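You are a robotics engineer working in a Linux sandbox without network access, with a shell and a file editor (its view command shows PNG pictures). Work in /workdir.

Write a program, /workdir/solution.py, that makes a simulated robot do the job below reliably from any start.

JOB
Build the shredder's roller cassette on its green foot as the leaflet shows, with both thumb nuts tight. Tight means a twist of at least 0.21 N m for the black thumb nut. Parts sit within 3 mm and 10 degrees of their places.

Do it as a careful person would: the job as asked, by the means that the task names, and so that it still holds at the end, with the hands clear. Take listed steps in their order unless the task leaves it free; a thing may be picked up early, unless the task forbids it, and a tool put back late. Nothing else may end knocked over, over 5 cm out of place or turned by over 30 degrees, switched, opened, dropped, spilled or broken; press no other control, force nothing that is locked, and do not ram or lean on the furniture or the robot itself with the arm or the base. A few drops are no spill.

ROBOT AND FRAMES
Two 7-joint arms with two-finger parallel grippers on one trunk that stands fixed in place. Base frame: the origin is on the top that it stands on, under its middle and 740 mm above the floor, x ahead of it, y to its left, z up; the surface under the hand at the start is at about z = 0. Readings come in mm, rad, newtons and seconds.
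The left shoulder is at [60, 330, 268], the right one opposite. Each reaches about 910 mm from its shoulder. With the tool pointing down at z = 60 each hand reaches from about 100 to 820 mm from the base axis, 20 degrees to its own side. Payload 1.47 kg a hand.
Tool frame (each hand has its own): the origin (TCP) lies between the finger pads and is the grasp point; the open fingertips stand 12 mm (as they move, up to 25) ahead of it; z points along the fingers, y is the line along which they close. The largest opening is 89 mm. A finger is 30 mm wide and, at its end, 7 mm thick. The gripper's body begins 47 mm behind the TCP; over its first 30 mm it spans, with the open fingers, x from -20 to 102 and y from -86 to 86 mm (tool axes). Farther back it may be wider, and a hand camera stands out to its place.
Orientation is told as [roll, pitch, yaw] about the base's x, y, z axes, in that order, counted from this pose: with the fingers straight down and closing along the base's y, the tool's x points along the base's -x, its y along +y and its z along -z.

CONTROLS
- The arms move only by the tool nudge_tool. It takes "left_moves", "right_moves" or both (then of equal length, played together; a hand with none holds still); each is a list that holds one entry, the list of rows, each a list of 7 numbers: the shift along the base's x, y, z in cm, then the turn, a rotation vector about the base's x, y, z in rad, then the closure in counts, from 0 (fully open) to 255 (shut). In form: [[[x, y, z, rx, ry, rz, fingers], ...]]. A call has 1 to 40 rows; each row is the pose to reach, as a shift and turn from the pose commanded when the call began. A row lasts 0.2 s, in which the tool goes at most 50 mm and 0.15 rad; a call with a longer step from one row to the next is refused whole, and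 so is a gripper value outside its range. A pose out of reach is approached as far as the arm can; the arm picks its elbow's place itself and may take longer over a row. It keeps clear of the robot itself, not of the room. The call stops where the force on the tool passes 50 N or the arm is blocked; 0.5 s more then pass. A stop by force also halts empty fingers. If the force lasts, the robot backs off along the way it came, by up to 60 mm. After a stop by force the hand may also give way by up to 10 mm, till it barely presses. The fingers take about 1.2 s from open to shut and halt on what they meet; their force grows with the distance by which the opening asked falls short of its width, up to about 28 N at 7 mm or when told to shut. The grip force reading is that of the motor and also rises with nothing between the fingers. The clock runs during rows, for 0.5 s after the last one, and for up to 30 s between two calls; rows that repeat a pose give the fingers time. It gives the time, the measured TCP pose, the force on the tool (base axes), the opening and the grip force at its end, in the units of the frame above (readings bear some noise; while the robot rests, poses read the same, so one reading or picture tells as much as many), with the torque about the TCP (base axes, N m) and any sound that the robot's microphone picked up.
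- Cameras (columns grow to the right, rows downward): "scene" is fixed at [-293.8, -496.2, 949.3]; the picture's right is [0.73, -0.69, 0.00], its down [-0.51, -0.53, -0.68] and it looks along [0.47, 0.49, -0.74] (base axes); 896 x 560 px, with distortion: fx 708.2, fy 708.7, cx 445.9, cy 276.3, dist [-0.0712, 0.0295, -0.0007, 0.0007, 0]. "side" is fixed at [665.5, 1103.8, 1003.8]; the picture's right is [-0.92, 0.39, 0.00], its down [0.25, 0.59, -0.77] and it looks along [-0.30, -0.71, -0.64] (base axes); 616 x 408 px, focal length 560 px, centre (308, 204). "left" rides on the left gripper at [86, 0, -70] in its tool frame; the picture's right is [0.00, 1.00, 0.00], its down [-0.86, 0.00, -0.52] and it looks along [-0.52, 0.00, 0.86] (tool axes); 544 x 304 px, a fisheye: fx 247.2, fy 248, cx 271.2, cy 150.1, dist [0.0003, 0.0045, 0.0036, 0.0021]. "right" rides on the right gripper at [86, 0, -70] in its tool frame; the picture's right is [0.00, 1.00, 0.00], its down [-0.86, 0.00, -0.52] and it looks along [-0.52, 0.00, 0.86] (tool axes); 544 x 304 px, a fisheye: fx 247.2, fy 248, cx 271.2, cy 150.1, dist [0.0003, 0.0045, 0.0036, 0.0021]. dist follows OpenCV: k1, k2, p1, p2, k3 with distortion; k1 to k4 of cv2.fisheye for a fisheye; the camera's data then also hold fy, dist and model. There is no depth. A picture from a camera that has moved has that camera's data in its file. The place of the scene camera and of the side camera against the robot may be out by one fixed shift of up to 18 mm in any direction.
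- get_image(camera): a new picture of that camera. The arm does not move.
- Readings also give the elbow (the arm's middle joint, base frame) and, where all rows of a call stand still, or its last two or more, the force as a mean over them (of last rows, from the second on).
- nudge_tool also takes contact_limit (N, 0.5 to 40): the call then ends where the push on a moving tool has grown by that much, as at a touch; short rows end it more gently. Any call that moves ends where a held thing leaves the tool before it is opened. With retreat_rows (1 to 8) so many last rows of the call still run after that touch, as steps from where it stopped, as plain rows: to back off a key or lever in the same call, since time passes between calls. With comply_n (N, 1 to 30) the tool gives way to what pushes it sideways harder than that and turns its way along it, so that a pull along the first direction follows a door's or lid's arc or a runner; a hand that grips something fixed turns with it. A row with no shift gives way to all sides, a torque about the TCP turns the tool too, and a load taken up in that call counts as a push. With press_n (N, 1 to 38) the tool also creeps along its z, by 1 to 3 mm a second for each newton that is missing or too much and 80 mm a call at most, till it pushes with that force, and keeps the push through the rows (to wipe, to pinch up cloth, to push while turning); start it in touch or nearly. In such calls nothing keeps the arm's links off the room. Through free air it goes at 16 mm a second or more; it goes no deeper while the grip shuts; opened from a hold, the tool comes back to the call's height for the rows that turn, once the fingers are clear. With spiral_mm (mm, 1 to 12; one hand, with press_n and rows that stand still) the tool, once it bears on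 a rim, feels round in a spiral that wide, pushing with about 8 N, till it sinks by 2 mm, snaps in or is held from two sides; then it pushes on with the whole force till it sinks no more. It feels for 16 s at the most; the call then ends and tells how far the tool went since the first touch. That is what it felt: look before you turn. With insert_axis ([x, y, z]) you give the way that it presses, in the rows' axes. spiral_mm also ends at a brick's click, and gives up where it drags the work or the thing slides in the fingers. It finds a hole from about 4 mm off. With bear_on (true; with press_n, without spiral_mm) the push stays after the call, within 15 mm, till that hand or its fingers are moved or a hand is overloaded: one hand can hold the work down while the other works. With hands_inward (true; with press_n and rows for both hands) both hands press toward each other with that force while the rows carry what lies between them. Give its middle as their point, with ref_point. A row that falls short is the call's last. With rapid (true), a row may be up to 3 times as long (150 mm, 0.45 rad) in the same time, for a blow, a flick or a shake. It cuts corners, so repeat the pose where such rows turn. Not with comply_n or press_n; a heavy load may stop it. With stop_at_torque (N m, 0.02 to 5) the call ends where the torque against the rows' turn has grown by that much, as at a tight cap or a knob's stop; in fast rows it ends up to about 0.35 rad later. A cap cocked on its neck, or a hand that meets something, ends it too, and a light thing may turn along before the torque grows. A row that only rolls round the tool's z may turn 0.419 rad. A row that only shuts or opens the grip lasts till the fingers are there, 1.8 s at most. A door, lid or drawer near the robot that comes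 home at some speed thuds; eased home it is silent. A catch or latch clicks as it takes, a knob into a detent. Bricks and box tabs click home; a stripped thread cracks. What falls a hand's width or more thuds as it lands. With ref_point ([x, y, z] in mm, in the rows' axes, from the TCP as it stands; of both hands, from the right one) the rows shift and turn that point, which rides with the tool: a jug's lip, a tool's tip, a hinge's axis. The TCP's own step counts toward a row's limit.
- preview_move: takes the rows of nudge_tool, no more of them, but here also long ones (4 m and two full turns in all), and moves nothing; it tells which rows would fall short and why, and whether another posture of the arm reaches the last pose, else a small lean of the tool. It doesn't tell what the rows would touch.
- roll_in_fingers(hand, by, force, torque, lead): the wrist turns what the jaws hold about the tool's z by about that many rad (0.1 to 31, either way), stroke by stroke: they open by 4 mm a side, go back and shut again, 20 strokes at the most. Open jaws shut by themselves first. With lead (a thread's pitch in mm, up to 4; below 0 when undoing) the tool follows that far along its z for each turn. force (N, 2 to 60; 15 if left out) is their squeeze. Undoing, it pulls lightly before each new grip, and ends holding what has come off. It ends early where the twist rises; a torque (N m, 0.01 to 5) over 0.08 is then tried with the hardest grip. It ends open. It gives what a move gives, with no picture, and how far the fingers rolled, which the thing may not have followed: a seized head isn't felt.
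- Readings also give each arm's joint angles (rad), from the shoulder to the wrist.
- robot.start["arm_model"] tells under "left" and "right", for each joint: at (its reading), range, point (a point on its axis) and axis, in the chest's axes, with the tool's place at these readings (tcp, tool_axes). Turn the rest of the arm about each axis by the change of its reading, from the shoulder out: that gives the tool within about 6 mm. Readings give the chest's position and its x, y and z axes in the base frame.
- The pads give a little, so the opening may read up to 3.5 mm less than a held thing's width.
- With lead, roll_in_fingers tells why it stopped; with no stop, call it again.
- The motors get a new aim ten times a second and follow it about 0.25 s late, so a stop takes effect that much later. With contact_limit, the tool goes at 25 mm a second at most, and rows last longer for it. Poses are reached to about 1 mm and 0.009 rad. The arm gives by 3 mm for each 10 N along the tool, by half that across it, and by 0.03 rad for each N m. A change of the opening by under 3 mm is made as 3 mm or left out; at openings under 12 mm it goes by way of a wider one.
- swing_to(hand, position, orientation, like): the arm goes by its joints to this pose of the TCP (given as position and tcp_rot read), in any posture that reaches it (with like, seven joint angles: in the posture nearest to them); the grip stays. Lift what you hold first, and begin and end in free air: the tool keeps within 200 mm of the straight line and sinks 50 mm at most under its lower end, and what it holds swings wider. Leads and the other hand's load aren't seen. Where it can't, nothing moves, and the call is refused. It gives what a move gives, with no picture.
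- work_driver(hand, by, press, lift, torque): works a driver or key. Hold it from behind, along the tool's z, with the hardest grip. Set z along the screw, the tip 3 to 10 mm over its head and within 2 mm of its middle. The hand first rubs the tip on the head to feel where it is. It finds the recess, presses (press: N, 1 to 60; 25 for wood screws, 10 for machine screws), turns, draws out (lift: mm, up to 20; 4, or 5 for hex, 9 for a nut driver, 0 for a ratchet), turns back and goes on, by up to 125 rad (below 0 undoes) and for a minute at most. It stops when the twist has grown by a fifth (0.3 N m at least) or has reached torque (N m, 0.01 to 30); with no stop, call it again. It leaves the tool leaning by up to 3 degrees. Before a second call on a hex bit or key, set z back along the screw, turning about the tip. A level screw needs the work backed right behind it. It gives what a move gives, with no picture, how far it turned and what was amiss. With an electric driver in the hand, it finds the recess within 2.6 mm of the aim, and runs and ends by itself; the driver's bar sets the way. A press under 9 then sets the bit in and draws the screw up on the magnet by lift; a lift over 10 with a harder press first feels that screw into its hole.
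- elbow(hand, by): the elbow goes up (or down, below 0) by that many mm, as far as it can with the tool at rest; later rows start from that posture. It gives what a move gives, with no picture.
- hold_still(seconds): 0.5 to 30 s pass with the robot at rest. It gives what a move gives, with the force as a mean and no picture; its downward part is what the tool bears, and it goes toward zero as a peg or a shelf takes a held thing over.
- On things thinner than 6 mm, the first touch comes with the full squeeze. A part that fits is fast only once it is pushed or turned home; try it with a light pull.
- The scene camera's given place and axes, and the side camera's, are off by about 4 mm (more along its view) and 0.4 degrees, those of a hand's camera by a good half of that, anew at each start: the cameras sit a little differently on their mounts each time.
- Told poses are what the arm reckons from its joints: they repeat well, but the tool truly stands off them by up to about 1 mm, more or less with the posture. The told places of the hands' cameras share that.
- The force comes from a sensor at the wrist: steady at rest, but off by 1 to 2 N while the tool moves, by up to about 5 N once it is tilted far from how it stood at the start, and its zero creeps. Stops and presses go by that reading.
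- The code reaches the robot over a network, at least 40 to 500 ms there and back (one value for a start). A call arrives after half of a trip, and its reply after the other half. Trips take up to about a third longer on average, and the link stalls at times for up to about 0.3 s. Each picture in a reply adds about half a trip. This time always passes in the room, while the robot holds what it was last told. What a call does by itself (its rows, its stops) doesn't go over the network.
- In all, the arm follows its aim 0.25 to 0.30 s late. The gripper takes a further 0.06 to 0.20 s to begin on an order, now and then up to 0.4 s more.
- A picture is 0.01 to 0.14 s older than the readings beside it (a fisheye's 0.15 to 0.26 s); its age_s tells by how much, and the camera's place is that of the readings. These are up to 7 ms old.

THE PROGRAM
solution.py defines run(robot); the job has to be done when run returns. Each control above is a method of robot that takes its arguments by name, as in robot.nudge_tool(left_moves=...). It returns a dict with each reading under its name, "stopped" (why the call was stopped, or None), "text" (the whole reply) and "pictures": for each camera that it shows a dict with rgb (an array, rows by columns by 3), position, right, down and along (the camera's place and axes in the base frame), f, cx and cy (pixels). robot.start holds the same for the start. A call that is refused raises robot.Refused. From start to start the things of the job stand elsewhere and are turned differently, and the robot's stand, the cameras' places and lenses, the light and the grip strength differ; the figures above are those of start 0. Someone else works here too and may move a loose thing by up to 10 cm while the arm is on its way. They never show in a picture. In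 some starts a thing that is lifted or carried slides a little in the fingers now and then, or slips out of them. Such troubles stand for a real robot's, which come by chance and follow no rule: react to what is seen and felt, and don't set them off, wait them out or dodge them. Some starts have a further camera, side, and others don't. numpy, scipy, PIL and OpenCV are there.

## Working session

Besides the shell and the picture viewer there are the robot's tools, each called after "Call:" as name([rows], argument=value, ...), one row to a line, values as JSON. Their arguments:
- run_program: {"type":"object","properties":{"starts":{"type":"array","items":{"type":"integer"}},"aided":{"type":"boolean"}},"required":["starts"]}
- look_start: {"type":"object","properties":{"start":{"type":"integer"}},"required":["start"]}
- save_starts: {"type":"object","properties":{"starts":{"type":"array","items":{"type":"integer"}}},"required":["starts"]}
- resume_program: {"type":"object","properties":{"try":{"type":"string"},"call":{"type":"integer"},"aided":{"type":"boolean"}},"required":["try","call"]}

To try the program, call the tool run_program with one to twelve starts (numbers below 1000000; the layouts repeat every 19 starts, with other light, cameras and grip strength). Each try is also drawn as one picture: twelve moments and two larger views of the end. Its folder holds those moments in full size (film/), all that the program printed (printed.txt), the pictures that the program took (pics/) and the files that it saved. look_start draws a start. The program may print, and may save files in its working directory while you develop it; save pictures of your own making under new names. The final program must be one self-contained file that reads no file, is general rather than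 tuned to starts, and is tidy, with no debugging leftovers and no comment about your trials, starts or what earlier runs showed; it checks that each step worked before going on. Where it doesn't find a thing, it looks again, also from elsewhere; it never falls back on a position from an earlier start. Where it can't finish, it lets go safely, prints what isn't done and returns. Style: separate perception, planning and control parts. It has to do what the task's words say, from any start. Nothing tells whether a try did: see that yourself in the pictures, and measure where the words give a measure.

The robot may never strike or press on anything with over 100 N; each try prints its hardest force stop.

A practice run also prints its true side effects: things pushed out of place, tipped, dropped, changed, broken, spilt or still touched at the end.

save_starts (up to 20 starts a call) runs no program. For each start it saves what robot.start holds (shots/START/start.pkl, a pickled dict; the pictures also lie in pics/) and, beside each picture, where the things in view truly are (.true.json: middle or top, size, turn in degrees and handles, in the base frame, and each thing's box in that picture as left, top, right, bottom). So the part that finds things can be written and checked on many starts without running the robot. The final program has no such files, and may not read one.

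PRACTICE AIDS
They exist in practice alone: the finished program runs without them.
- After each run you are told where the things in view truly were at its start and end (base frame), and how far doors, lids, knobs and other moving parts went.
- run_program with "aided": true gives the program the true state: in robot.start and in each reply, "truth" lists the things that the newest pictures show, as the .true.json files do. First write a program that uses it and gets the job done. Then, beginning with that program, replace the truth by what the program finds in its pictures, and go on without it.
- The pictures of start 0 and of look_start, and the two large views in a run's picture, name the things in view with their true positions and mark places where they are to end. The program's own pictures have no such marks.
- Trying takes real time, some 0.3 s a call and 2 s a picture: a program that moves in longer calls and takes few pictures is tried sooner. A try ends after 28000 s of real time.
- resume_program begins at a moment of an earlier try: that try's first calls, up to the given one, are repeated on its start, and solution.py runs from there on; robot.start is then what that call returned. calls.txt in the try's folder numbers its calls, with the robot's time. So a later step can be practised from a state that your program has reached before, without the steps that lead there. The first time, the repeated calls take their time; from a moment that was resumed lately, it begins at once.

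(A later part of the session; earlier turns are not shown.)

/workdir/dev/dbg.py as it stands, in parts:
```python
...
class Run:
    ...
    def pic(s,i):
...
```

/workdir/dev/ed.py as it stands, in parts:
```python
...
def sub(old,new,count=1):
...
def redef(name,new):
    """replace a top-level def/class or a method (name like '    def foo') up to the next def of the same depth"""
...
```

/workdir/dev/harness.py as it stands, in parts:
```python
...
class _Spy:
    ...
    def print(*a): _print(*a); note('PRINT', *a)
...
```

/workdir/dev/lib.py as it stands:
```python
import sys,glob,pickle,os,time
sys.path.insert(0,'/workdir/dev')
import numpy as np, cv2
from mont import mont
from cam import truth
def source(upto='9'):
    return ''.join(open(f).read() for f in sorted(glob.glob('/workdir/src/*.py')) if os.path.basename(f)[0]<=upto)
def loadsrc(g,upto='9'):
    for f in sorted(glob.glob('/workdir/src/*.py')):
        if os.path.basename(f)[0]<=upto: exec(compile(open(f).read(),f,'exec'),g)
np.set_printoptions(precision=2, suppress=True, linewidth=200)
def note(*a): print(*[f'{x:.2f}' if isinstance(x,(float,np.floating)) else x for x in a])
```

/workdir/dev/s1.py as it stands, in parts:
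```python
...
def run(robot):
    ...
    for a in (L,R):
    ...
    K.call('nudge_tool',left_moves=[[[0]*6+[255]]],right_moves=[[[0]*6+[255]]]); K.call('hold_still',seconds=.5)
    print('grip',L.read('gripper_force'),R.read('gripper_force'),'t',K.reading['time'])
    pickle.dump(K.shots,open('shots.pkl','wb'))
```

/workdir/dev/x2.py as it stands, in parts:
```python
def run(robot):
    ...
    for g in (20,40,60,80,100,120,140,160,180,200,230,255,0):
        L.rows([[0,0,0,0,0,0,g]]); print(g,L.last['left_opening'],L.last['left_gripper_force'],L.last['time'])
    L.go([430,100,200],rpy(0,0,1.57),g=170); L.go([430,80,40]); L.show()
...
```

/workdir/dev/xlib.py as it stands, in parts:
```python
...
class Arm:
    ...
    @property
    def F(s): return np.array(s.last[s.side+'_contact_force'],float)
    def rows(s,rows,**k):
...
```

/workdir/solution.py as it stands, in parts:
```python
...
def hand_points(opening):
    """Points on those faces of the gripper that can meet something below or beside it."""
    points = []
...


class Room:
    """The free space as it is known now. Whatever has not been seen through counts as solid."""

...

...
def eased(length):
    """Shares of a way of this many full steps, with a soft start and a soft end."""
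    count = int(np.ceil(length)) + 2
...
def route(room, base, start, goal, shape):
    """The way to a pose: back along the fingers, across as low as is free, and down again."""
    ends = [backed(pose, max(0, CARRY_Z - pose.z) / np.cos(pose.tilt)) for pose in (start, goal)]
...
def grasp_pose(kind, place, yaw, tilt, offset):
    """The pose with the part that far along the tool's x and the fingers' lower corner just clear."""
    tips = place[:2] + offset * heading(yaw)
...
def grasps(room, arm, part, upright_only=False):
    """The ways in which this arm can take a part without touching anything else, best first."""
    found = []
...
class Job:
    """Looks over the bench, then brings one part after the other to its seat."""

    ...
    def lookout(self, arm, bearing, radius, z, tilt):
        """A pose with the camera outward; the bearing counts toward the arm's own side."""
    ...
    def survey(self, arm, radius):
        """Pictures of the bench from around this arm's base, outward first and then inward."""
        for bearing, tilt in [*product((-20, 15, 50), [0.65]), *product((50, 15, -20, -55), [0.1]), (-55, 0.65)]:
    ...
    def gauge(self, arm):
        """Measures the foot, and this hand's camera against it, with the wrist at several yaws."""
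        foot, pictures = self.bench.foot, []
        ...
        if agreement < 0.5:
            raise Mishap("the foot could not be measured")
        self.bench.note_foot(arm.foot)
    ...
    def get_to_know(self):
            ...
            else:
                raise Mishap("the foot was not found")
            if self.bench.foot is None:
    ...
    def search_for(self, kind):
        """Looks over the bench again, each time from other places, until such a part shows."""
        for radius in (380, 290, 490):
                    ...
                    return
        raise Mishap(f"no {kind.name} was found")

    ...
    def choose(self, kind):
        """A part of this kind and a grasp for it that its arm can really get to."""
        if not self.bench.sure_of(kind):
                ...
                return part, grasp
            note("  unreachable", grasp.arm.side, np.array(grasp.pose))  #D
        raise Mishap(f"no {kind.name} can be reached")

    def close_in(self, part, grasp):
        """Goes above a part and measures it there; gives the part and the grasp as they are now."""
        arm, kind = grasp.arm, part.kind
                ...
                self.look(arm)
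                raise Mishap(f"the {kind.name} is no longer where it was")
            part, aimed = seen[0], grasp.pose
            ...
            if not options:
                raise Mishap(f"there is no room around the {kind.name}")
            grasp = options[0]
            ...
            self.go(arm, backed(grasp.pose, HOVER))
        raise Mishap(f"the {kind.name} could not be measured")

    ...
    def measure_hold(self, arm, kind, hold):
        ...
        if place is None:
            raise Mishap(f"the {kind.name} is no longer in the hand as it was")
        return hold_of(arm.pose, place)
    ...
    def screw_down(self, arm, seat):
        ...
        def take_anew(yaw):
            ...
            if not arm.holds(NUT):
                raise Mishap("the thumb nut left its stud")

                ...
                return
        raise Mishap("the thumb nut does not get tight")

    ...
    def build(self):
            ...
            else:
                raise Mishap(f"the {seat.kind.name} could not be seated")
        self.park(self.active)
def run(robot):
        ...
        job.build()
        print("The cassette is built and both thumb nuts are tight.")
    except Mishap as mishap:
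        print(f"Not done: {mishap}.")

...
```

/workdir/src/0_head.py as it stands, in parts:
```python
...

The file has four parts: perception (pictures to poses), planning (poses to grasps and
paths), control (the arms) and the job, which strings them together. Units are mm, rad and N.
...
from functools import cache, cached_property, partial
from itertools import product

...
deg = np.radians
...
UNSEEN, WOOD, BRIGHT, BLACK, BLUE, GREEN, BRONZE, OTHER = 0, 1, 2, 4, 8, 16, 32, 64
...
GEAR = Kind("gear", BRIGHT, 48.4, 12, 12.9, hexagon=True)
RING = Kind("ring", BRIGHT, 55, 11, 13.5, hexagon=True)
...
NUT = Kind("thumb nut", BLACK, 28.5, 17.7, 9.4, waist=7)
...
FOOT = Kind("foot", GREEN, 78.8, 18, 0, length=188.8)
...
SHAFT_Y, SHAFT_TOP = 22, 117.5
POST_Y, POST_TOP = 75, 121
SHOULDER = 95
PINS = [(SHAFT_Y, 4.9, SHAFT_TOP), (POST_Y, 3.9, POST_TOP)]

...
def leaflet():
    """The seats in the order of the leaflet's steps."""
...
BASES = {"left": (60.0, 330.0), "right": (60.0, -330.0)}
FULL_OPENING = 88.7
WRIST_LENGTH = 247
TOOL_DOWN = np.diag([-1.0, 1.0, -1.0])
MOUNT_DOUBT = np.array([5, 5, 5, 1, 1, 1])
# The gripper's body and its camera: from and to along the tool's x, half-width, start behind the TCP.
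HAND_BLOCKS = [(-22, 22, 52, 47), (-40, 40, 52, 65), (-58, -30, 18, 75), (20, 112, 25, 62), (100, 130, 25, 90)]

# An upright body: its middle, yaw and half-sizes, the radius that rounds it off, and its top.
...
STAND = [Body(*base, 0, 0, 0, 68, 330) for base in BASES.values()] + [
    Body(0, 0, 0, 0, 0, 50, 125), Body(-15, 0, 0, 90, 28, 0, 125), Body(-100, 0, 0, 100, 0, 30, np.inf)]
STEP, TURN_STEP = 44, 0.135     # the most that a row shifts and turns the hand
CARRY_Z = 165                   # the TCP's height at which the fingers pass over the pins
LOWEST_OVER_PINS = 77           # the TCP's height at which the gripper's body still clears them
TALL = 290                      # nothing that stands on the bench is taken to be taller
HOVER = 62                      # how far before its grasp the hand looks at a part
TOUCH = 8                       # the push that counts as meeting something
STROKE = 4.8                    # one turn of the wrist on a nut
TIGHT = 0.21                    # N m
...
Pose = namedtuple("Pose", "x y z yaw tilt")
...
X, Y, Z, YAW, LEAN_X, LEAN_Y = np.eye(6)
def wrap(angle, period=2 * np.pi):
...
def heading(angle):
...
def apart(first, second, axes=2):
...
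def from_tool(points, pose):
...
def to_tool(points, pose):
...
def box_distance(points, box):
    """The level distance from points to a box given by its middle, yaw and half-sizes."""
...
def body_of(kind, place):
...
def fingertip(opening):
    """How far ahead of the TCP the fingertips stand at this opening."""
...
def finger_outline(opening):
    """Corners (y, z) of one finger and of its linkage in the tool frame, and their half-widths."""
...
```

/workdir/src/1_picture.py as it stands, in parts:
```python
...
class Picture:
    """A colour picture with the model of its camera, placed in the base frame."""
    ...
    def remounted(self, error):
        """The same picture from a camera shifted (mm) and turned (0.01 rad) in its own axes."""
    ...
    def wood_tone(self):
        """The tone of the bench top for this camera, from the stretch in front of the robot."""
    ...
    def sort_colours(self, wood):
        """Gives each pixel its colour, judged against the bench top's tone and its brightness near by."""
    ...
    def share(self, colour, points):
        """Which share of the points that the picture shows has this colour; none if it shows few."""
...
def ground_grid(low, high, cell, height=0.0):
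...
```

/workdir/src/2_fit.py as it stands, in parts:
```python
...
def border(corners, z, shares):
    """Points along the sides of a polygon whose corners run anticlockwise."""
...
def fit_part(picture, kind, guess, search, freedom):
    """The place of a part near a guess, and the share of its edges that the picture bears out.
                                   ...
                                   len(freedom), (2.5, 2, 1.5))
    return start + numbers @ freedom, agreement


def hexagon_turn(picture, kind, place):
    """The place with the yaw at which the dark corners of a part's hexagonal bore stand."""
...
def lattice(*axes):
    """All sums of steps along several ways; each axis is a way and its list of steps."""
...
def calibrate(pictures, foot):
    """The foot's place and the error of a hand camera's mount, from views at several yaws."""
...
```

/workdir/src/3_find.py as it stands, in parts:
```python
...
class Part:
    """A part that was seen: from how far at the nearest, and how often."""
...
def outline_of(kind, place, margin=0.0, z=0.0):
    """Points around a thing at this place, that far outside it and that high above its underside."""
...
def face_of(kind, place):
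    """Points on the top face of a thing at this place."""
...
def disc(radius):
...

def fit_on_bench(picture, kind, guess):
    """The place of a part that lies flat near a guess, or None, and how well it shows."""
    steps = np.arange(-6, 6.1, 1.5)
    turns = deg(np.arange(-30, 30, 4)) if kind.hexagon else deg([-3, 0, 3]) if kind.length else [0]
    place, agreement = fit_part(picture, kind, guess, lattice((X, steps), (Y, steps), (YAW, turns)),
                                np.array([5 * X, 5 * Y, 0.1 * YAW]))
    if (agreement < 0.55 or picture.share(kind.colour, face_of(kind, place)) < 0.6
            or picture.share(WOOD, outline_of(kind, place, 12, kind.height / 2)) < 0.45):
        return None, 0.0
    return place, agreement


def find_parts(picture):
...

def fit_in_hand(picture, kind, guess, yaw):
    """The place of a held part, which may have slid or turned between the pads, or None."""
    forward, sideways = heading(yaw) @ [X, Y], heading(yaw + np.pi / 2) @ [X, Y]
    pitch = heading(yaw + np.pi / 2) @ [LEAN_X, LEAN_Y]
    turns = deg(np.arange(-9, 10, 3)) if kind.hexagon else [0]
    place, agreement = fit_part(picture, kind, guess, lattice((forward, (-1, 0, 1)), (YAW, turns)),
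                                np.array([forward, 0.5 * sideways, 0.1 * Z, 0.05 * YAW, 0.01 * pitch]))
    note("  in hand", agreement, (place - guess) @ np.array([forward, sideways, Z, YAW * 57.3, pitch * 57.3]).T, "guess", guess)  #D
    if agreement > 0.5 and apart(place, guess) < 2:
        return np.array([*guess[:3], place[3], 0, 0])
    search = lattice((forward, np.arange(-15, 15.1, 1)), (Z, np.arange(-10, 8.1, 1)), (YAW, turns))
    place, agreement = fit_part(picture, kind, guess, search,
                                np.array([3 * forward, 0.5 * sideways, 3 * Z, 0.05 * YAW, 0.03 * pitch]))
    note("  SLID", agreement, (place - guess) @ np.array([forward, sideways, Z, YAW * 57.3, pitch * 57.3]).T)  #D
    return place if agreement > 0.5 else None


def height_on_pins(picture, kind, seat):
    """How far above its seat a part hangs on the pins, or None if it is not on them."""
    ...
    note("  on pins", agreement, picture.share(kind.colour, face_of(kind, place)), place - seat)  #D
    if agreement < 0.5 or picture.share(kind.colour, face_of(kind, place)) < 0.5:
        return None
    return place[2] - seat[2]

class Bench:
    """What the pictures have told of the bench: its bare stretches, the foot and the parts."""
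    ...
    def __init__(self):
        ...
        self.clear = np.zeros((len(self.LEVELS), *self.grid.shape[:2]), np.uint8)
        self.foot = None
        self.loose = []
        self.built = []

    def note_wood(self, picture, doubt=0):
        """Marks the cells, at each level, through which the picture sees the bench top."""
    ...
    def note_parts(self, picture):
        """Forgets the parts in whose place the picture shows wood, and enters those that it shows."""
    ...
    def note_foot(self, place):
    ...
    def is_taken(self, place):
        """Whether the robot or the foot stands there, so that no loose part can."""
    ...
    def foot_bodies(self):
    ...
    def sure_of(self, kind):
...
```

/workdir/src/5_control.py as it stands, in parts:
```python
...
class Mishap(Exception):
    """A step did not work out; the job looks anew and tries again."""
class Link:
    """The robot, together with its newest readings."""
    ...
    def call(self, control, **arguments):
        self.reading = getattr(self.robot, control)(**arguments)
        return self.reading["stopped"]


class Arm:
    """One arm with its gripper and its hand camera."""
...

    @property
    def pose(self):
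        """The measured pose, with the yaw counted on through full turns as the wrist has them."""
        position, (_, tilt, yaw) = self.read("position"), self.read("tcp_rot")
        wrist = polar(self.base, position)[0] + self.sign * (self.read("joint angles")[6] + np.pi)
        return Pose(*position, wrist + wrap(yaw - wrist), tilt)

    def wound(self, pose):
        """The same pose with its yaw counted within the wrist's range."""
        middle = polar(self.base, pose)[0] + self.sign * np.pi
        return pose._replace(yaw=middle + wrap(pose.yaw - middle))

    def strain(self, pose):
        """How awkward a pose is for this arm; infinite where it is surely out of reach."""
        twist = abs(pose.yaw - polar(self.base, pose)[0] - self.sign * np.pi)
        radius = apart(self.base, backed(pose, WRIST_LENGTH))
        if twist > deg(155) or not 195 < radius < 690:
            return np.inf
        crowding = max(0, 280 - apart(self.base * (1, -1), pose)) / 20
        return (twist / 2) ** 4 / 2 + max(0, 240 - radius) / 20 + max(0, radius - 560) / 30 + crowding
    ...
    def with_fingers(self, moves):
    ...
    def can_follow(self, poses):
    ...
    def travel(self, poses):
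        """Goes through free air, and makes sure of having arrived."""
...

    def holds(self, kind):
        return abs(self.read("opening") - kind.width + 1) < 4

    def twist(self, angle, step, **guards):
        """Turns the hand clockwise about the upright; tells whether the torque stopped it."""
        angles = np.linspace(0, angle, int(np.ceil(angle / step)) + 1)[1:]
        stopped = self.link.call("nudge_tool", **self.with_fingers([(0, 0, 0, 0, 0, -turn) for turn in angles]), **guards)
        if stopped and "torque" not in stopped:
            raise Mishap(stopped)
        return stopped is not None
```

```bash
cd /workdir/dev && cp -r ../src ../src_v1 && python3 - <<'EOF'
import pickle
d=pickle.load(open('/workdir/runs/022_start0/shots.pkl','rb'))
for c in d['calls']:
    if c['stopped'] and 'left the tool' in c['stopped']: print(c['left_position'],c['left_opening'],c['left_gripper_force'],c['left_contact_force'])
from ed import *
sub('''HAND_BLOCKS = [(-22, 22, 52, 47), (-40, 40, 52, 65), (-58, -30, 18, 75), (20, 112, 25, 62), (100, 130, 25, 90)]
''','''HAND_BLOCKS = [(-22, 22, 52, 47), (-40, 40, 52, 65), (-58, -30, 18, 75), (20, 112, 25, 62), (100, 130, 25, 90),
               (-50, 50, 50, 170)]
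# The middles of balls that cover the hand, and how far they keep from those of the other arm.
HAND_BALLS = np.array([(0, 35, -25), (0, -35, -25), (75, 0, -85), (0, 0, -90), (0, 0, -170), (0, 0, -250)])
ARMS_APART = 155
''')
sub('''CARRY_Z = 165                   # the TCP's height at which the fingers pass over the pins
''','''CARRY_Z = 165                   # the TCP's height at which the fingers pass over the pins
OVER_PARTS = 32                 # the height at which a load passes over the loose parts
''')
sub('''WRIST_LENGTH = 247
''','''SHOULDER_Z, WRIST_LENGTH = 268, 247
''')
sub("SHOULDER = 95\n","HEXAGON_TOP = 95\n")
redef('def fit_on_bench','''
def fit_on_bench(picture, kind, guess):
    """The place of a part that lies flat near a guess, or None, and how well it shows."""
    steps = np.arange(-6, 6.1, 1.5)
    turns = deg(np.arange(-30, 30, 4)) if kind.hexagon else deg([-3, 0, 3]) if kind.length else [0]
    place, agreement = fit_part(picture, kind, guess, lattice((X, steps), (Y, steps), (YAW, turns)),
                                np.array([5 * X, 5 * Y, 0.1 * YAW]))
    if (agreement < 0.55 or picture.share(kind.colour, face_of(kind, place)) < 0.6
            or picture.share(WOOD, outline_of(kind, place, 12, kind.height / 2)) < 0.45):
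        return None, 0.0
    return place, agreement
''')
sub('''    return start + numbers @ freedom, agreement
''','''    place = start + numbers @ freedom
    return hexagon_turn(picture, kind, place) if kind is RING else place, agreement
''')
redef('def fit_in_hand','''
def fit_in_hand(picture, kind, guess, yaw):
    """The place of a held part, which may have slid or turned between the pads, or None."""
    forward, sideways = heading(yaw) @ [X, Y], heading(yaw + np.pi / 2) @ [X, Y]
    pitch = heading(yaw + np.pi / 2) @ [LEAN_X, LEAN_Y]
    turns = deg(np.arange(-9, 10, 3)) if kind.hexagon else [0]
    search = lattice((forward, np.arange(-14, 14.1, 1)), (Z, np.arange(-10, 8.1, 1)), (YAW, turns))
    place, agreement = fit_part(picture, kind, guess, search,
                                np.array([3 * forward, 2 * sideways, 3 * Z, 0.05 * YAW, 0.02 * pitch]))
    note("  in hand", agreement, (place - guess) @ np.array([forward, sideways, Z, YAW * 57.3, pitch * 57.3]).T)  #D
    if agreement < 0.5:
        return None
    if apart(place, guess, 3) < 2.5:
        place = place - sum((place - guess) @ way * way for way in (forward, Z)) / 2
    return place
''')
sub('''    if agreement < 0.5 or picture.share(kind.colour, face_of(kind, place)) < 0.5:
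        return None
''','''    if agreement < 0.4 or picture.share(kind.colour, face_of(kind, place)) < 0.3:
        return None
''')
EOF
cat > ../src/4_plan.py <<'EOF'
# ================================================================== PLANNING

@cache
def hand_points(opening):
    """Points on those faces of the gripper that can meet something below or beside it."""
    points = []
    for corners, half in finger_outline(opening):
        for y, z, _ in border(np.array(corners), 0, lambda side: np.arange(0, 1, 9 / np.linalg.norm(side)))[:, :3]:
            points += [(x, side * y, z) for x in (-half, 0, half) for side in (1, -1)]
    for back, front, half, behind in HAND_BLOCKS:
        face = ground_grid((0, -1), (1.01, 1.01), 0.25)[:, ::2].reshape(-1, 3)
        points += [(back + x * (front - back), y * half, -z) for x, y, _ in face for z in (behind, behind + 50)]
    return np.array(points)


class Load:
    """A part in a hand, and where it sits against that hand."""

    def __init__(self, kind, pose, place):
        self.kind = kind
        self.ahead, self.aside = heading(pose.yaw + np.array([0, np.pi / 2])) @ (place[:2] - pose[:2])
        self.rise, self.turn = place[2] - pose.z, place[3] - pose.yaw
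        self.shape = to_tool(outline_of(kind, place), pose)

    def place(self, poses):
        """The part's place with the hand at one pose, or at many."""
        x, y, z, yaw, _ = np.transpose(poses)
        shift = self.ahead * heading(yaw) + self.aside * heading(yaw + np.pi / 2)
        return np.transpose([x + shift[..., 0], y + shift[..., 1], z + self.rise, yaw + self.turn, 0 * z, 0 * z])


class Room:
    """The free space as it is known now. Whatever has not been seen through counts as solid."""

    AHEAD = heading(deg(np.arange(-60, 61, 4)))
    AMPLE = 60

    def __init__(self, bench, without=None):
        self.origin = bench.grid[0, 0, :2]
        free = [cv2.morphologyEx(level, cv2.MORPH_CLOSE, disc(3)) for level in bench.clear]
        self.free = (np.dstack([cv2.distanceTransform(level, cv2.DIST_L2, 5) for level in free]) - 2) * bench.CELL
        self.tops = np.array([*bench.LEVELS[1:], TALL])
        _, labels, stats, _ = cv2.connectedComponentsWithStats(bench.clear[0])
        top = bench.grid[labels == 1 + stats[1:, cv2.CC_STAT_AREA].argmax()][::5, :2]
        self.walls = (top @ self.AHEAD.T).max(0)
        self.bodies = STAND + bench.foot_bodies() + [
            body_of(part.kind, part.place) for part in bench.loose + bench.built if part is not without]

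    def gaps(self, points):
        """How far each point is from anything that stands on or behind the bench."""
        ground, z = points[..., :2], points[..., 2]
        cells = np.clip(np.rint((ground - self.origin) / Bench.CELL), 0, np.subtract(self.free.shape[:2], 1))
        unknown = np.maximum(self.free[cells[..., 0].astype(int), cells[..., 1].astype(int)], z[..., None] - self.tops)
        gaps = np.minimum(unknown.min(-1), (self.walls - ground @ self.AHEAD.T).min(-1)).clip(max=self.AMPLE)
        low, high = ground.reshape(-1, 2).min(0), ground.reshape(-1, 2).max(0)
        for body in self.bodies:
            if apart(body, np.clip(body[:2], low, high)) < sum(body[3:6]) + self.AMPLE:
                gaps = np.minimum(gaps, np.maximum(box_distance(ground, body) - body.rounding, z - body.top))
        return gaps

    def clearance(self, poses, shape):
        """The least gap that a shape in the tool frame leaves at these poses."""
        return self.gaps(np.array([from_tool(shape, pose) for pose in poses])).min()

    def bareness(self, kind, places):
        """How wide the bare bench is around what lies under a part at each of these places."""
        flat = places * (1, 1, 0, 1, 0, 0)
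        return self.gaps(np.concatenate([outline_of(kind, flat)[:, ::3], flat[:, None, :3]], 1)).min(1)

    def fall_risk(self, load, way):
        """How badly it could end if the load slipped out: worse over other things, and from high up."""
        places = load.place(way)
        height = places[:, 2]
        return np.sum(np.exp(-self.bareness(load.kind, places).clip(0) / (6 + height / 8)) + height / 1000 + 0.03)


def keeps_apart(way, other):
    """Whether a hand on this way stays well away from the other arm, or at least comes no nearer."""
    gaps = [np.linalg.norm(from_tool(HAND_BALLS, pose)[:, None] - other.balls, axis=2).min() for pose in way]
    return min(gaps) > min(ARMS_APART, gaps[0] - 3)


# ------------------------------------------------------------------ ways

def polar(base, point):
    x, y = np.subtract(point[:2], base)
    return np.arctan2(y, x), np.hypot(x, y)


def eased(length):
    """Shares of a way of this many full steps, with a soft start and a soft end."""
    count = int(np.ceil(length)) + 2
    speeds = np.minimum(np.minimum(np.arange(1, count + 1), np.arange(count, 0, -1)), 3)
    return (np.cumsum(speeds) / speeds.sum())[:, None]


def line(start, goal, turn_step=TURN_STEP):
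    change = np.subtract(goal, start)
    length = max(np.linalg.norm(change[:3]) / STEP, np.linalg.norm(change[3:]) / turn_step)
    return start + change * eased(length) if length > 0.02 else np.array([goal])


def arc(base, start, goal, bulge=0):
    """The way from one pose to another around the arm's own base, swinging that far outward."""
    first, last = (np.array([*polar(base, pose), *pose[2:]]) for pose in (start, goal))
    change = last - first
    length = np.linalg.norm([change[0] * (max(first[1], last[1]) + max(bulge, 0)),
                             abs(change[1]) + 3 * abs(bulge), change[2]])
    shares = eased(max(length / STEP, np.linalg.norm(change[3:]) / TURN_STEP))
    steps = first + change * shares
    return np.c_[base + (steps[:, 1:2] + bulge * np.sin(np.pi * shares)) * heading(steps[:, 0]), steps[:, 2:]]


def backed(pose, distance):
    return Pose(*from_tool(np.array([0, 0, -distance]), pose), *pose[3:])


def raised(pose, z):
    """The pose drawn back along the fingers until the TCP is at least that high."""
    return backed(pose, max(0, z - pose.z) / np.cos(pose.tilt))


def route(room, arm, goal):
    """The way to a pose: back along the fingers, across as low as is free, and down again."""
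    start = arm.pose
    ends = [raised(pose, CARRY_Z) for pose in (start, goal)]
    for height in (CARRY_Z, 240, TALL + 45):
        first, last = (pose._replace(z=max(pose.z, height)) for pose in ends)
        across = arc(arm.base, first, last)
        if room.clearance(across, arm.shape) > 12:
            break
    legs = [(start, ends[0]), (ends[0], first), None, (last, ends[1]), (ends[1], goal)]
    return np.vstack([line(*leg) if leg else across for leg in legs if not leg or apart(*leg, 3) > 2])


def bare_spots(room, arm, yaw=None):
    """Poses with the load just above bare bench, at this yaw or with the wrist as it is; and how bare."""
    start = arm.pose
    spots = [arm.wound(Pose(*arm.base + radius * heading(bearing), OVER_PARTS - arm.load.rise,
                            start.yaw + bearing - polar(arm.base, start)[0] if yaw is None else yaw, start.tilt))
             for bearing, radius in product(deg(np.arange(-100, 101, 5)), range(260, 640, 25))]
    return [(spot, bare) for spot, bare in zip(spots, room.bareness(arm.load.kind, arm.load.place(spots)))
            if bare > 10 and arm.strain(spot) < np.inf]


def low_ways(room, arm, endings):
    """Ways that keep the load low and over bare bench up to one of the endings; the safest first.

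    An ending is a cost, a spot and the way on from that spot.
    """
    start = raised(arm.pose, OVER_PARTS - arm.load.rise)
    lift, options = line(arm.pose, start), []
    for cost, spot, onward in sorted(endings, key=lambda ending: ending[0] + apart(ending[1], start) / 400)[:25]:
        for bulge in (0, -45, 45, -90, 90):
            across = arc(arm.base, start, spot, bulge)
            if max(map(arm.strain, (Pose(*pose) for pose in across[::3]))) < arm.strain(start) + 3:
                options.append((cost + room.fall_risk(arm.load, across), across, onward))
    for _, across, onward in sorted(options, key=lambda option: option[0])[:40]:
        if room.clearance([*across[2:], *onward[:-3]], arm.shape) > 6:
            yield np.vstack([lift, across, onward])


def ways_to_pins(room, arm, goal):
    """Ways for a load to a pose over the pins: low up to the foot, then up and across."""
    endings = []
    for spot, _ in bare_spots(room, arm, goal.yaw) + [(raised(arm.pose, OVER_PARTS - arm.load.rise), 0)]:
        if apart(spot, goal) < 240:
            above = spot._replace(z=goal.z)
            onward = np.vstack([line(spot, above), line(above, goal)])
            endings.append((room.fall_risk(arm.load, onward), spot, onward))
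    return low_ways(room, arm, endings)


def ways_to_bench(room, arm):
    """Ways for a load to a spot in the open, where an upright hand can take it again."""
    return low_ways(room, arm, [((room.AMPLE - bare) / 6 + arm.strain(spot._replace(tilt=0))
                                 + max(0, 330 - apart(arm.base, spot)) / 40, spot, np.array([spot]))
                                for spot, bare in bare_spots(room, arm)])


# ------------------------------------------------------------------ grasps and seats

# A grasp: the hand's pose, the opening with which it comes down, and whether it can seat the part.
Grasp = namedtuple("Grasp", "arm pose opening square cost")


def grasp_pose(kind, place, yaw, tilt=0, offset=0):
    """The pose with the part that far along the tool's x and the fingers' lower corner just clear."""
    tips = Pose(*place[:2] + offset * heading(yaw), place[2] + kind.waist + 1.5 + 15 * abs(np.sin(tilt)), yaw, tilt)
    return backed(tips, fingertip(kind.width))


def grasp_choices(kind):
    """The turns against the part, tilts and offsets with which a kind can be gripped; plain ones first."""
    tilts = (-0.22, 0.22, -0.44, 0.44)
    if kind.length:
        return [(turn, tilt, offset) for tilt in (0, *tilts) for turn in deg([90, 270]) for offset in range(-80, 81, 10)]
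    ways = [(0, 0), (0, -8), (0, 8)] + [(tilt, -8 * np.sign(tilt)) for tilt in tilts]
    return [(turn, *way) for way in ways for turn in deg(np.arange(0, 360, 20 if kind is GEAR else 15))]


def grasps(room, arm, part):
    """The ways in which this arm can take a part without touching anything else, best first."""
    kind, found = part.kind, []
    for turn, tilt, offset in grasp_choices(kind):
        pose = arm.wound(grasp_pose(kind, part.place, part.place[3] + turn, tilt, offset))
        square = not tilt and (abs(offset) < 65 if kind.length else not offset)
        cost = arm.strain(pose) + abs(offset) / 20 + 4 * abs(tilt) + (abs(pose.yaw - arm.seat_yaw) / 3 if square else 6)
        if cost > min([grasp.cost for grasp in found], default=50) + 4:
            continue
        for spare in (16, 9, 5):
            opening = round(kind.width + spare)
            clearance = room.clearance([pose, backed(pose, 70)][:1 + bool(tilt)], hand_points(opening))
            if clearance > 1.5:
                found.append(Grasp(arm, pose, opening, square, cost + 12 / clearance + 16 / spare))
                break
    return sorted(found, key=lambda grasp: grasp.cost)


def seat_place(foot, seat):
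    return foot + np.array([*seat.y * heading(foot[3] + np.pi / 2), seat.z, seat.turn, 0, 0])


def pose_over(arm, seat, z):
    """The upright pose that holds the load in line with its seat, its underside at this height."""
    load, place, yaw = arm.load, seat_place(arm.foot, seat), arm.seat_yaw
    if load.kind.hexagon or load.kind.length:
        yaw += wrap(place[3] - load.turn - yaw, np.pi if load.kind.length else np.pi / 3)
    return Pose(*np.array([*place[:2], z]) - load.place(Pose(0, 0, 0, yaw, 0))[:3], yaw, 0)


EOF
python3 - <<'EOF'
from ed import *
sub('''        self.reading = getattr(self.robot, control)(**arguments)
        return self.reading["stopped"]
''','''        """Moves the robot and tells why it stopped early, if it did."""
        try:
            self.reading = getattr(self.robot, control)(**arguments)
        except self.robot.Refused as refusal:
            raise Mishap(f"the robot refused a move ({refusal})") from refusal
        return self.reading["stopped"]
''')
sub('''        self.foot = None
        self.parked = False
''','''        self.foot = None
        self.load = None
        self.parked = False
''')
sub('''    def wound(self, pose):''','''    @property
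    def shape(self):
        """Points on the hand and its load, in the tool frame."""
        points = hand_points(round(max(self.opening, self.read("opening").item())))
        return np.vstack([points, self.load.shape]) if self.load else points

    @property
    def balls(self):
        """The middles of balls that cover the whole arm."""
        hand, elbow = from_tool(HAND_BALLS, self.pose), self.read("elbow")
        return np.vstack([hand, np.linspace([*self.base, SHOULDER_Z], elbow, 6), np.linspace(elbow, hand[-1], 7)])

    @property
    def seat_yaw(self):
        """The yaw at which the fingers close across the row of pins."""
        return self.wound(Pose(*self.foot[:3], self.foot[3] + self.sign * np.pi / 2, 0)).yaw

    def wound(self, pose):''')
sub("crowding = max(0, 280 - apart(self.base * (1, -1), pose)) / 20","crowding = max(0, 330 - apart(self.base * (1, -1), pose)) / 10")
redef('    def holds','''
    def holds(self, kind):
        return abs(self.read("opening") - kind.width + 1) < 4

    def let_go(self, spare):
        self.load = None
        self.fingers(min(FULL_OPENING, self.read("opening") + spare))

    def feel_for_hole(self):
        """Lets the load, which bears on its pin, feel round in a spiral until it sinks."""
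        self.link.call("nudge_tool", **self.with_fingers([np.zeros(6)] * 2), press_n=5, spiral_mm=4)
        note("  spiral", self.link.reading["text"][:300].replace("\\n", " "))  #D
''')
EOF
cat > ../src/6_job.py <<'EOF'
# ================================================================== THE JOB

class Job:
    """Looks over the bench, then brings one part after the other to its seat."""

    def __init__(self, robot):
        self.link = Link(robot)
        self.arms = [Arm(self.link, side) for side in BASES]
        self.active = self.arms[0]
        self.bench = Bench()
        scene = Picture(robot.start["pictures"]["scene"])
        scene.sort_colours(scene.wood_tone())
        self.bench.note_wood(scene, doubt=30)
        for arm in self.arms:
            self.bench.note_wood(arm.picture(robot.start["pictures"][arm.side]))

    # ---------------------------------------------------------------- getting about

    def other(self, arm):
        return self.arms[arm is self.arms[0]]

    def can_go(self, arm, way):
        return keeps_apart(way, self.other(arm)) and arm.can_follow(way)

    def go(self, arm, goal):
        way = route(Room(self.bench), arm, goal)
        if not keeps_apart(way, self.other(arm)):
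            raise Mishap(f"the other arm is in the way of the {arm.side} hand")
        arm.travel(way)

    def try_going(self, arm, goal):
        """Goes to a pose high above the bench unless that is out of reach or near a wall; tells which."""
        room = Room(self.bench)
        way = route(room, arm, goal)
        high = way[way[:, 2] > goal.z - 15]
        if room.clearance(high[len(high) // 3:], arm.shape) < 30 or not self.can_go(arm, way):
            return False
        arm.travel(way)
        return True

    def carry(self, arm, ways):
        """Follows the first of these ways that the arm can; tells whether there was one."""
        for way in islice(ways, 8):
            if self.can_go(arm, way):
                arm.travel(way)
                return True
        note("  NO LOW WAY")  #D
        return False

    def park(self, arm):
        """Moves a hand as far to its own side as the room allows."""
        for bearing, radius in product(deg(np.arange(55, -45, -12)), (380, 290)):
            arm.parked = arm.parked or self.try_going(arm, arm.lookout(arm.sign * bearing, radius, 400, 0.1))
        note("  parked", arm.side, arm.parked, np.array(arm.pose[:2]))  #D

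    def hand_over_to(self, arm):
        if not self.other(arm).parked:
            self.active = self.other(arm)
            self.park(self.active)
        self.active = arm

    # ---------------------------------------------------------------- looking

    def look(self, arm):
        picture = arm.look()
        self.bench.note_wood(picture)
        self.bench.note_parts(picture)
        return picture

    def survey(self, arm, radius):
        """Pictures of the bench from around this arm's base, outward first and then inward."""
        for bearing, tilt in [*product((-20, 15, 50), [0.65]), *product((50, 15, -20, -55), [0.1]), (-55, 0.65)]:
            self.hand_over_to(arm)
            if self.try_going(arm, arm.lookout(arm.sign * deg(bearing), radius, 345, tilt)):
                yield self.look(arm)

    def look_around(self, arm, spot):
        """Looks down on a spot from both sides of it."""
        bearing, radius = polar(arm.base, spot)
        for side in (-0.15, 0.15):
            for z, nearer in product((230, 345), (0, 70, 140)):
                if self.try_going(arm, arm.lookout(bearing + side, np.clip(radius, 290, 560) - nearer, z, 0.2)):
                    self.look(arm)
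                    break

    def gauge(self, arm):
        """Measures the foot, and this hand's camera against it, with the wrist at several yaws."""
        foot, pictures = self.bench.foot, []
        for twist in (200, 130, 60, 270):
            self.go(arm, Pose(*foot[:2], CARRY_Z + 10, polar(arm.base, foot)[0] + arm.sign * deg(twist), 0))
            pictures.append(arm.look())
        arm.foot, arm.mount, agreement = calibrate(pictures, foot)
        note("gauge", arm.side, arm.foot[:2], np.degrees(arm.foot[3]), arm.mount, agreement)  #D
        if agreement < 0.5:
            raise Mishap("the foot could not be measured")
        self.bench.note_foot(arm.foot)
        for picture in pictures:
            self.bench.note_wood(picture.remounted(arm.mount))
            self.bench.note_parts(picture.remounted(arm.mount))

    def get_to_know(self):
        feet = []
        for arm in self.arms:
            for radius in (400, 320, 480):
                feet += [foot for foot in map(find_foot, self.survey(arm, radius)) if foot is not None]
                if feet:
                    break
            else:
                raise Mishap("the foot was not found")
            if self.bench.foot is None:
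                self.bench.note_foot(min(feet, key=lambda foot: sum(apart(foot, other) for other in feet)))
            self.gauge(arm)
        note("KNOWN", [(p.kind.name, *p.place[:2].round().astype(int).tolist(), p.sightings) for p in self.bench.loose])  #D

    def search_for(self, kind):
        """Looks over the bench again, each time from other places, until such a part shows."""
        for radius in (380, 290, 490):
            for arm in (self.active, self.other(self.active)):
                if any(self.bench.sure_of(kind) for _ in self.survey(arm, radius)):
                    return
        raise Mishap(f"no {kind.name} was found")

    # ---------------------------------------------------------------- taking a part

    def choose(self, kind):
        """A part of this kind and a grasp for it that its arm can really get to."""
        if not self.bench.sure_of(kind):
            self.search_for(kind)
        options = []
        for part in self.bench.sure_of(kind):
            room = Room(self.bench, without=part)
            options += [(grasp.cost + 1.5 * (arm is not self.active), part, grasp)
                        for arm in self.arms for grasp in grasps(room, arm, part)[:12]]
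        options.sort(key=lambda option: option[0])
        options.sort(key=lambda option, best=options[:1]: option[2].arm is not best[0][2].arm)
        for _, part, grasp in options:
            self.hand_over_to(grasp.arm)
            if self.can_go(grasp.arm, [*route(Room(self.bench), grasp.arm, backed(grasp.pose, HOVER)), grasp.pose]):
                return part, grasp
            note("  unreachable", grasp.arm.side, np.array(grasp.pose))  #D
        raise Mishap(f"no {kind.name} can be reached")

    def close_in(self, part, grasp):
        """Goes above a part and measures it there; gives the part and the grasp as they are now."""
        arm, kind = grasp.arm, part.kind
        arm.opening = grasp.opening
        for _ in range(3):
            self.go(arm, backed(grasp.pose, HOVER))
            picture = self.look(arm)
            seen = [near for near in self.bench.loose if near.kind is kind and apart(near.place, part.place) < 25]
            place = fit_on_bench(picture, kind, seen[0].place)[0] if seen else None
            if place is None:
                self.bench.loose = [other for other in self.bench.loose if other not in seen]
                raise Mishap(f"the {kind.name} is no longer where it was")
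            part, aimed = seen[0], grasp.pose
            part.place = place
            options = grasps(Room(self.bench, without=part), arm, part)
            if not options:
                raise Mishap(f"there is no room around the {kind.name}")
            grasp = min(options, key=lambda option: option.cost + 3 * abs(option.pose.yaw - aimed.yaw)
                        + 10 * abs(option.pose.tilt - aimed.tilt))
            note("  closer", place, np.array(grasp.pose), grasp.opening, grasp.cost)  #D
            if apart(grasp.pose, aimed) < 12 and abs(grasp.pose.yaw - aimed.yaw) < 0.4:
                return part, grasp
        raise Mishap(f"the {kind.name} could not be measured")

    def grip(self, grasp, kind, place):
        """Comes down on a part and grips it."""
        arm = grasp.arm
        arm.opening = grasp.opening
        arm.travel(line(arm.pose, backed(grasp.pose, 35)))
        arm.settle(backed(grasp.pose, 35))
        if arm.feel_to(grasp.pose) and arm.pose.z > grasp.pose.z + 2.5:
            raise Mishap(f"the fingers met something on their way down to the {kind.name}")
        arm.fingers(kind.width - 10)
        note("  grip", arm.read("opening"), arm.read("gripper_force"), np.subtract(arm.pose, grasp.pose))  #D
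        if not arm.holds(kind):
            raise Mishap(f"the fingers missed the {kind.name}")
        arm.load = Load(kind, arm.pose, place)

    def set_down(self, arm):
        """Puts the load on a free stretch of the bench."""
        if not self.carry(arm, ways_to_bench(Room(self.bench), arm)):
            raise Mishap(f"there is no free place for the {arm.load.kind.name}")
        arm.feel_to(arm.pose._replace(z=-arm.load.rise), 5)
        self.bench.loose.append(Part(arm.load.kind, arm.load.place(arm.pose) * (1, 1, 0, 1, 0, 0), 300, 2))
        arm.let_go(12)

    def take(self, kind):
        """Gets a part of this kind squarely into a hand, by way of a free spot if it lies awkwardly."""
        for _ in range(3):
            part, grasp = self.close_in(*self.choose(kind))
            self.grip(grasp, kind, part.place)
            self.bench.loose.remove(part)
            if grasp.square:
                return grasp.arm
            self.set_down(grasp.arm)
        raise Mishap(f"the {kind.name} could not be taken squarely")

    # ---------------------------------------------------------------- seating a part

    def measure_load(self, arm):
        """Measures where the load sits in the fingers; gives the height of its underside."""
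        kind, pose = arm.load.kind, arm.pose
        place = fit_in_hand(arm.look(), kind, arm.load.place(pose), pose.yaw) if arm.holds(kind) else None
        if place is None:
            raise Mishap(f"the {kind.name} is no longer in the hand as it was")
        arm.load = Load(kind, pose, place)
        return place[2]

    def thread_on(self, arm, seat):
        """Carries the load to its pins, threads it on and takes it as far down as the hand can go."""
        top = POST_TOP if seat.kind.length or seat.kind is NUT else SHAFT_TOP
        above = pose_over(arm, seat, POST_TOP + 12)
        if not self.carry(arm, ways_to_pins(Room(self.bench), arm, above)):
            self.go(arm, above)

        def is_on():
            underside = arm.load.place(arm.pose)[2]
            note("  lowered", underside, np.subtract(arm.pose, goal))  #D
            return underside < top - 16 or underside < top - 4 and self.measure_load(arm) < top - 4

        for _ in range(3):
            self.measure_load(arm)
            arm.settle(pose_over(arm, seat, POST_TOP + 5))
            goal = pose_over(arm, seat, max(seat.z + 1.5, LOWEST_OVER_PINS + arm.load.rise))
            arm.feel_to(goal, slow_at=np.array([top, HEXAGON_TOP]) - arm.load.rise)
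            if is_on():
                return
            arm.feel_for_hole()
            if is_on():
                return
            arm.travel(line(arm.pose, pose_over(arm, seat, POST_TOP + 12)))
        raise Mishap(f"the {seat.kind.name} does not go onto its pins")

    def height_at(self, arm, seat):
        """Looks how far above this seat a part hangs; None if there is none on its pins."""
        place = seat_place(arm.foot, seat)
        view = Pose(*place[:2], CARRY_Z + 10, arm.seat_yaw, 0)
        if apart(arm.pose, view) < 30 and abs(arm.pose.yaw - view.yaw) < 0.6:
            arm.travel(line(arm.pose, arm.pose._replace(z=view.z)))
        else:
            self.go(arm, view)
        return height_on_pins(self.look(arm), seat.kind, place)

    def grip_on_pins(self, arm, seat, height):
        place = seat_place(arm.foot, seat) + height * Z
        pose = grasp_pose(seat.kind, place, arm.seat_yaw)
        if pose.z < LOWEST_OVER_PINS:
            raise Mishap(f"the {seat.kind.name} hangs above its seat, too far down for the fingers")
        self.grip(Grasp(arm, pose, round(seat.kind.width + 12), True, 0), seat.kind, place)

    def work_down(self, arm, seat):
        """Lets go, and while the part hangs above its seat turns it a little and presses it on."""
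        for turn in deg([7, -14, 21, -28, 35, -42, 50, -25]):
            arm.let_go(8)
            height = self.height_at(arm, seat)
            if height is None:
                raise Mishap(f"the {seat.kind.name} is not on its pins")
            if height < SEATED:
                return
            note("HANGS", height)  #D
            self.grip_on_pins(arm, seat, height)
            if seat.kind.hexagon:
                arm.twist(turn, 0.05, stop_at_torque=0.2)
            arm.feel_to(arm.pose._replace(z=max(seat.z - arm.load.rise, LOWEST_OVER_PINS)), 12)
        raise Mishap(f"the {seat.kind.name} does not go down to its seat")

    def screw_down(self, arm, seat):
        """Runs the nut down its stud, stroke by stroke, and tightens it."""
        stud = seat_place(arm.foot, seat)
        wound_back = polar(arm.base, stud)[0] + arm.sign * np.pi + STROKE / 2

        def take_anew(yaw):
            arm.let_go(10)
            goal = Pose(*stud[:2], arm.pose.z, yaw, 0)
            arm.travel(line(arm.pose, goal, turn_step=0.38))
            arm.settle(goal)
            arm.fingers(0)
            if not arm.holds(NUT):
                raise Mishap("the thumb nut left its stud")

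        arm.fingers(0)
        home = arm.twist(arm.pose.yaw - wound_back + STROKE, 0.2, press_n=3, stop_at_torque=0.1)
        for _ in range(14):
            note("  stroke", home, np.array(arm.pose), arm.read("torque"), arm.read("contact_force"))  #D
            if home:
                break
            take_anew(wound_back)
            home = arm.twist(STROKE, 0.2, press_n=3, stop_at_torque=0.1)
        for _ in range(4):
            take_anew(wound_back - 0.5)
            arm.twist(2.0, 0.1)
            note("  slip", arm.read("torque"), arm.read("gripper_force"))  #D
            take_anew(wound_back - 0.5)
            tight = arm.twist(1.2, 0.03, stop_at_torque=TIGHT + 0.03)
            note("  check", tight, np.array(arm.pose), arm.read("torque"))  #D
            if tight:
                arm.twist(0.8, 0.05)
                arm.let_go(10)
                height = self.height_at(arm, seat)
                if height is None or height > SEATED:
                    raise Mishap("the thumb nut is not down on the end plate")
                return
        raise Mishap("the thumb nut does not get tight")

    # ---------------------------------------------------------------- the whole

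    def recover(self, arm):
        """Puts down what the hand still holds, lifts it clear and looks at what lies under it."""
        spot = arm.pose
        if arm.load and arm.holds(arm.load.kind) and not self.bench.is_taken(arm.load.place(spot)):
            self.set_down(arm)
        arm.let_go(10)
        arm.travel(line(arm.pose, raised(arm.pose, CARRY_Z)))
        self.look_around(arm, spot)

    def fill(self, seat):
        """Brings a part to this seat, again and again if need be, until it is seen to sit there."""
        height = None
        for attempt in range(8):
            note("STEP", seat.kind.name, seat.y, seat.z, self.link.reading["time"])  #D
            try:
                if attempt:
                    at_foot = self.bench.is_taken(np.array(self.active.pose))
                    self.recover(self.active)
                    height = self.height_at(self.active, seat) if at_foot or height is not None else None
                if height is None:
                    self.thread_on(self.take(seat.kind), seat)
                elif seat.kind is NUT:
                    self.grip_on_pins(self.active, seat, height)
                (self.screw_down if seat.kind is NUT else self.work_down)(self.active, seat)
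                self.bench.built.append(Part(seat.kind, seat_place(self.active.foot, seat)))
                return
            except Mishap as mishap:
                print(f"Trying again, as {mishap}.")
        raise Mishap(f"the {seat.kind.name} could not be seated")

    def build(self):
        self.get_to_know()
        for seat in leaflet():
            self.fill(seat)
        self.park(self.active)


def run(robot):
    job = Job(robot)
    try:
        job.build()
        print("The cassette is built and both thumb nuts are tight.")
    except Mishap as mishap:
        print(f"Not done: {mishap}.")
EOF
python3 - <<'EOF'
from ed import *
sub("from itertools import product","from itertools import islice, product")
sub("STROKE = 4.8 ","SEATED = 3.5                    # a part seen no higher than this above its seat sits on it\nSTROKE = 4.8 ")
sub('''    def strain(self, pose):''','''    def lookout(self, bearing, radius, z, tilt):
        """A pose around the arm's base with the camera on the outer side."""
        return Pose(*self.base + radius * heading(bearing), z, bearing + self.sign * np.pi, tilt)

    def strain(self, pose):''')
EOF
cat > t3.py <<'EOF'
from dbg import *
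np.set_printoptions(precision=1,suppress=True,linewidth=200)
R=Run('022_start0'); job=R.job; b=job.bench
for i in range(24):
    a,p,sh=R.pic(i); b.note_wood(p); b.note_parts(p)
b.note_foot(R.arms['left'].foot); print([(p.kind.name,p.sightings) for p in b.loose])
class A(Arm):
    pose=None; opening=50
    def read(s,n): return np.array(50.)
im=cv2.cvtColor(b.clear[0]*90+b.clear[3]*60,cv2.COLOR_GRAY2RGB); im=cv2.resize(im,None,fx=4,fy=4,interpolation=cv2.INTER_NEAREST)
px=lambda P:np.round(np.asarray(P)[...,1::-1]+(1100,300)).astype(np.int32)
for p in b.loose: cv2.polylines(im,[px(outline_of(p.kind,p.place))],True,(255,255,255))
cv2.polylines(im,[px(outline_of(FOOT,b.foot))],True,(0,255,0))
seats={s.kind:s for s in leaflet()}
for part in list(b.loose):
    t0=time.time(); room=Room(b,without=part); G=[]
    for s in BASES:
        a=A(None,s); a.foot=b.foot; G+=grasps(room,a,part)
    t1=time.time(); g=min(G,key=lambda g:g.cost); a=g.arm; a.pose=g.pose; a.opening=part.kind.width; a.load=Load(part.kind,g.pose,part.place)
    w=next(ways_to_pins(room,a,pose_over(a,seats[part.kind],133)) if g.square else ways_to_bench(room,a),None)
    print(part.kind.name,a.side,g.square,np.array(g.pose),'%.1f'%g.cost,'%.1f %.1fs'%(t1-t0,time.time()-t1),None if w is None else (len(w),round(room.fall_risk(a.load,w),1),np.abs(np.diff(w[:,:3],axis=0)).max().round(),np.linalg.norm(np.diff(w[:,:3],axis=0),axis=1).max().round()))
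    if w is not None:
        cv2.polylines(im,[px(w)],False,(255,80,80) if g.square else (80,160,255))
        for q in w: cv2.circle(im,tuple(px(q).tolist()),2,(255,255,0) if q[2]>70 else (255,80,80),-1)
cv2.imwrite('/workdir/tmp/a.png',im[250:1050,500:1750,::-1])
EOF
python3 t3.py
```

```text
[384.5, 448.5, 140.9] 44.9 0.1 [0.2, 0.0, -0.2]
[589.4, 297.2, 146.2] 45.2 0.0 [-0.3, -0.2, -0.3]
[563.2, 222.4, 334.4] 45.6 0.0 [-0.4, 0.1, 0.0]
[('gear', 1), ('thumb nut', 1), ('thumb nut', 1), ('ring', 1), ('thumb nut', 1), ('ring', 4), ('ring', 9), ('spacer', 5), ('spacer', 6), ('spacer', 6), ('gear', 8), ('end plate', 7), ('ring', 11), ('ring', 11), ('spacer', 15), ('gear cover', 10), ('gear', 12), ('ring', 8), ('spacer', 12), ('bush', 13), ('bush', 12), ('thumb nut', 12), ('thumb nut', 12)]Traceback (most recent call last):
  File "/workdir/dev/t3.py", line 19, in <module>
    t1=time.time(); g=min(G,key=lambda g:g.cost); a=g.arm; a.pose=g.pose; a.opening=part.kind.width; a.load=Load(part.kind,g.pose,part.place)
                      ~~~^^^^^^^^^^^^^^^^^^^^^^^
ValueError: min() iterable argument is empty
```

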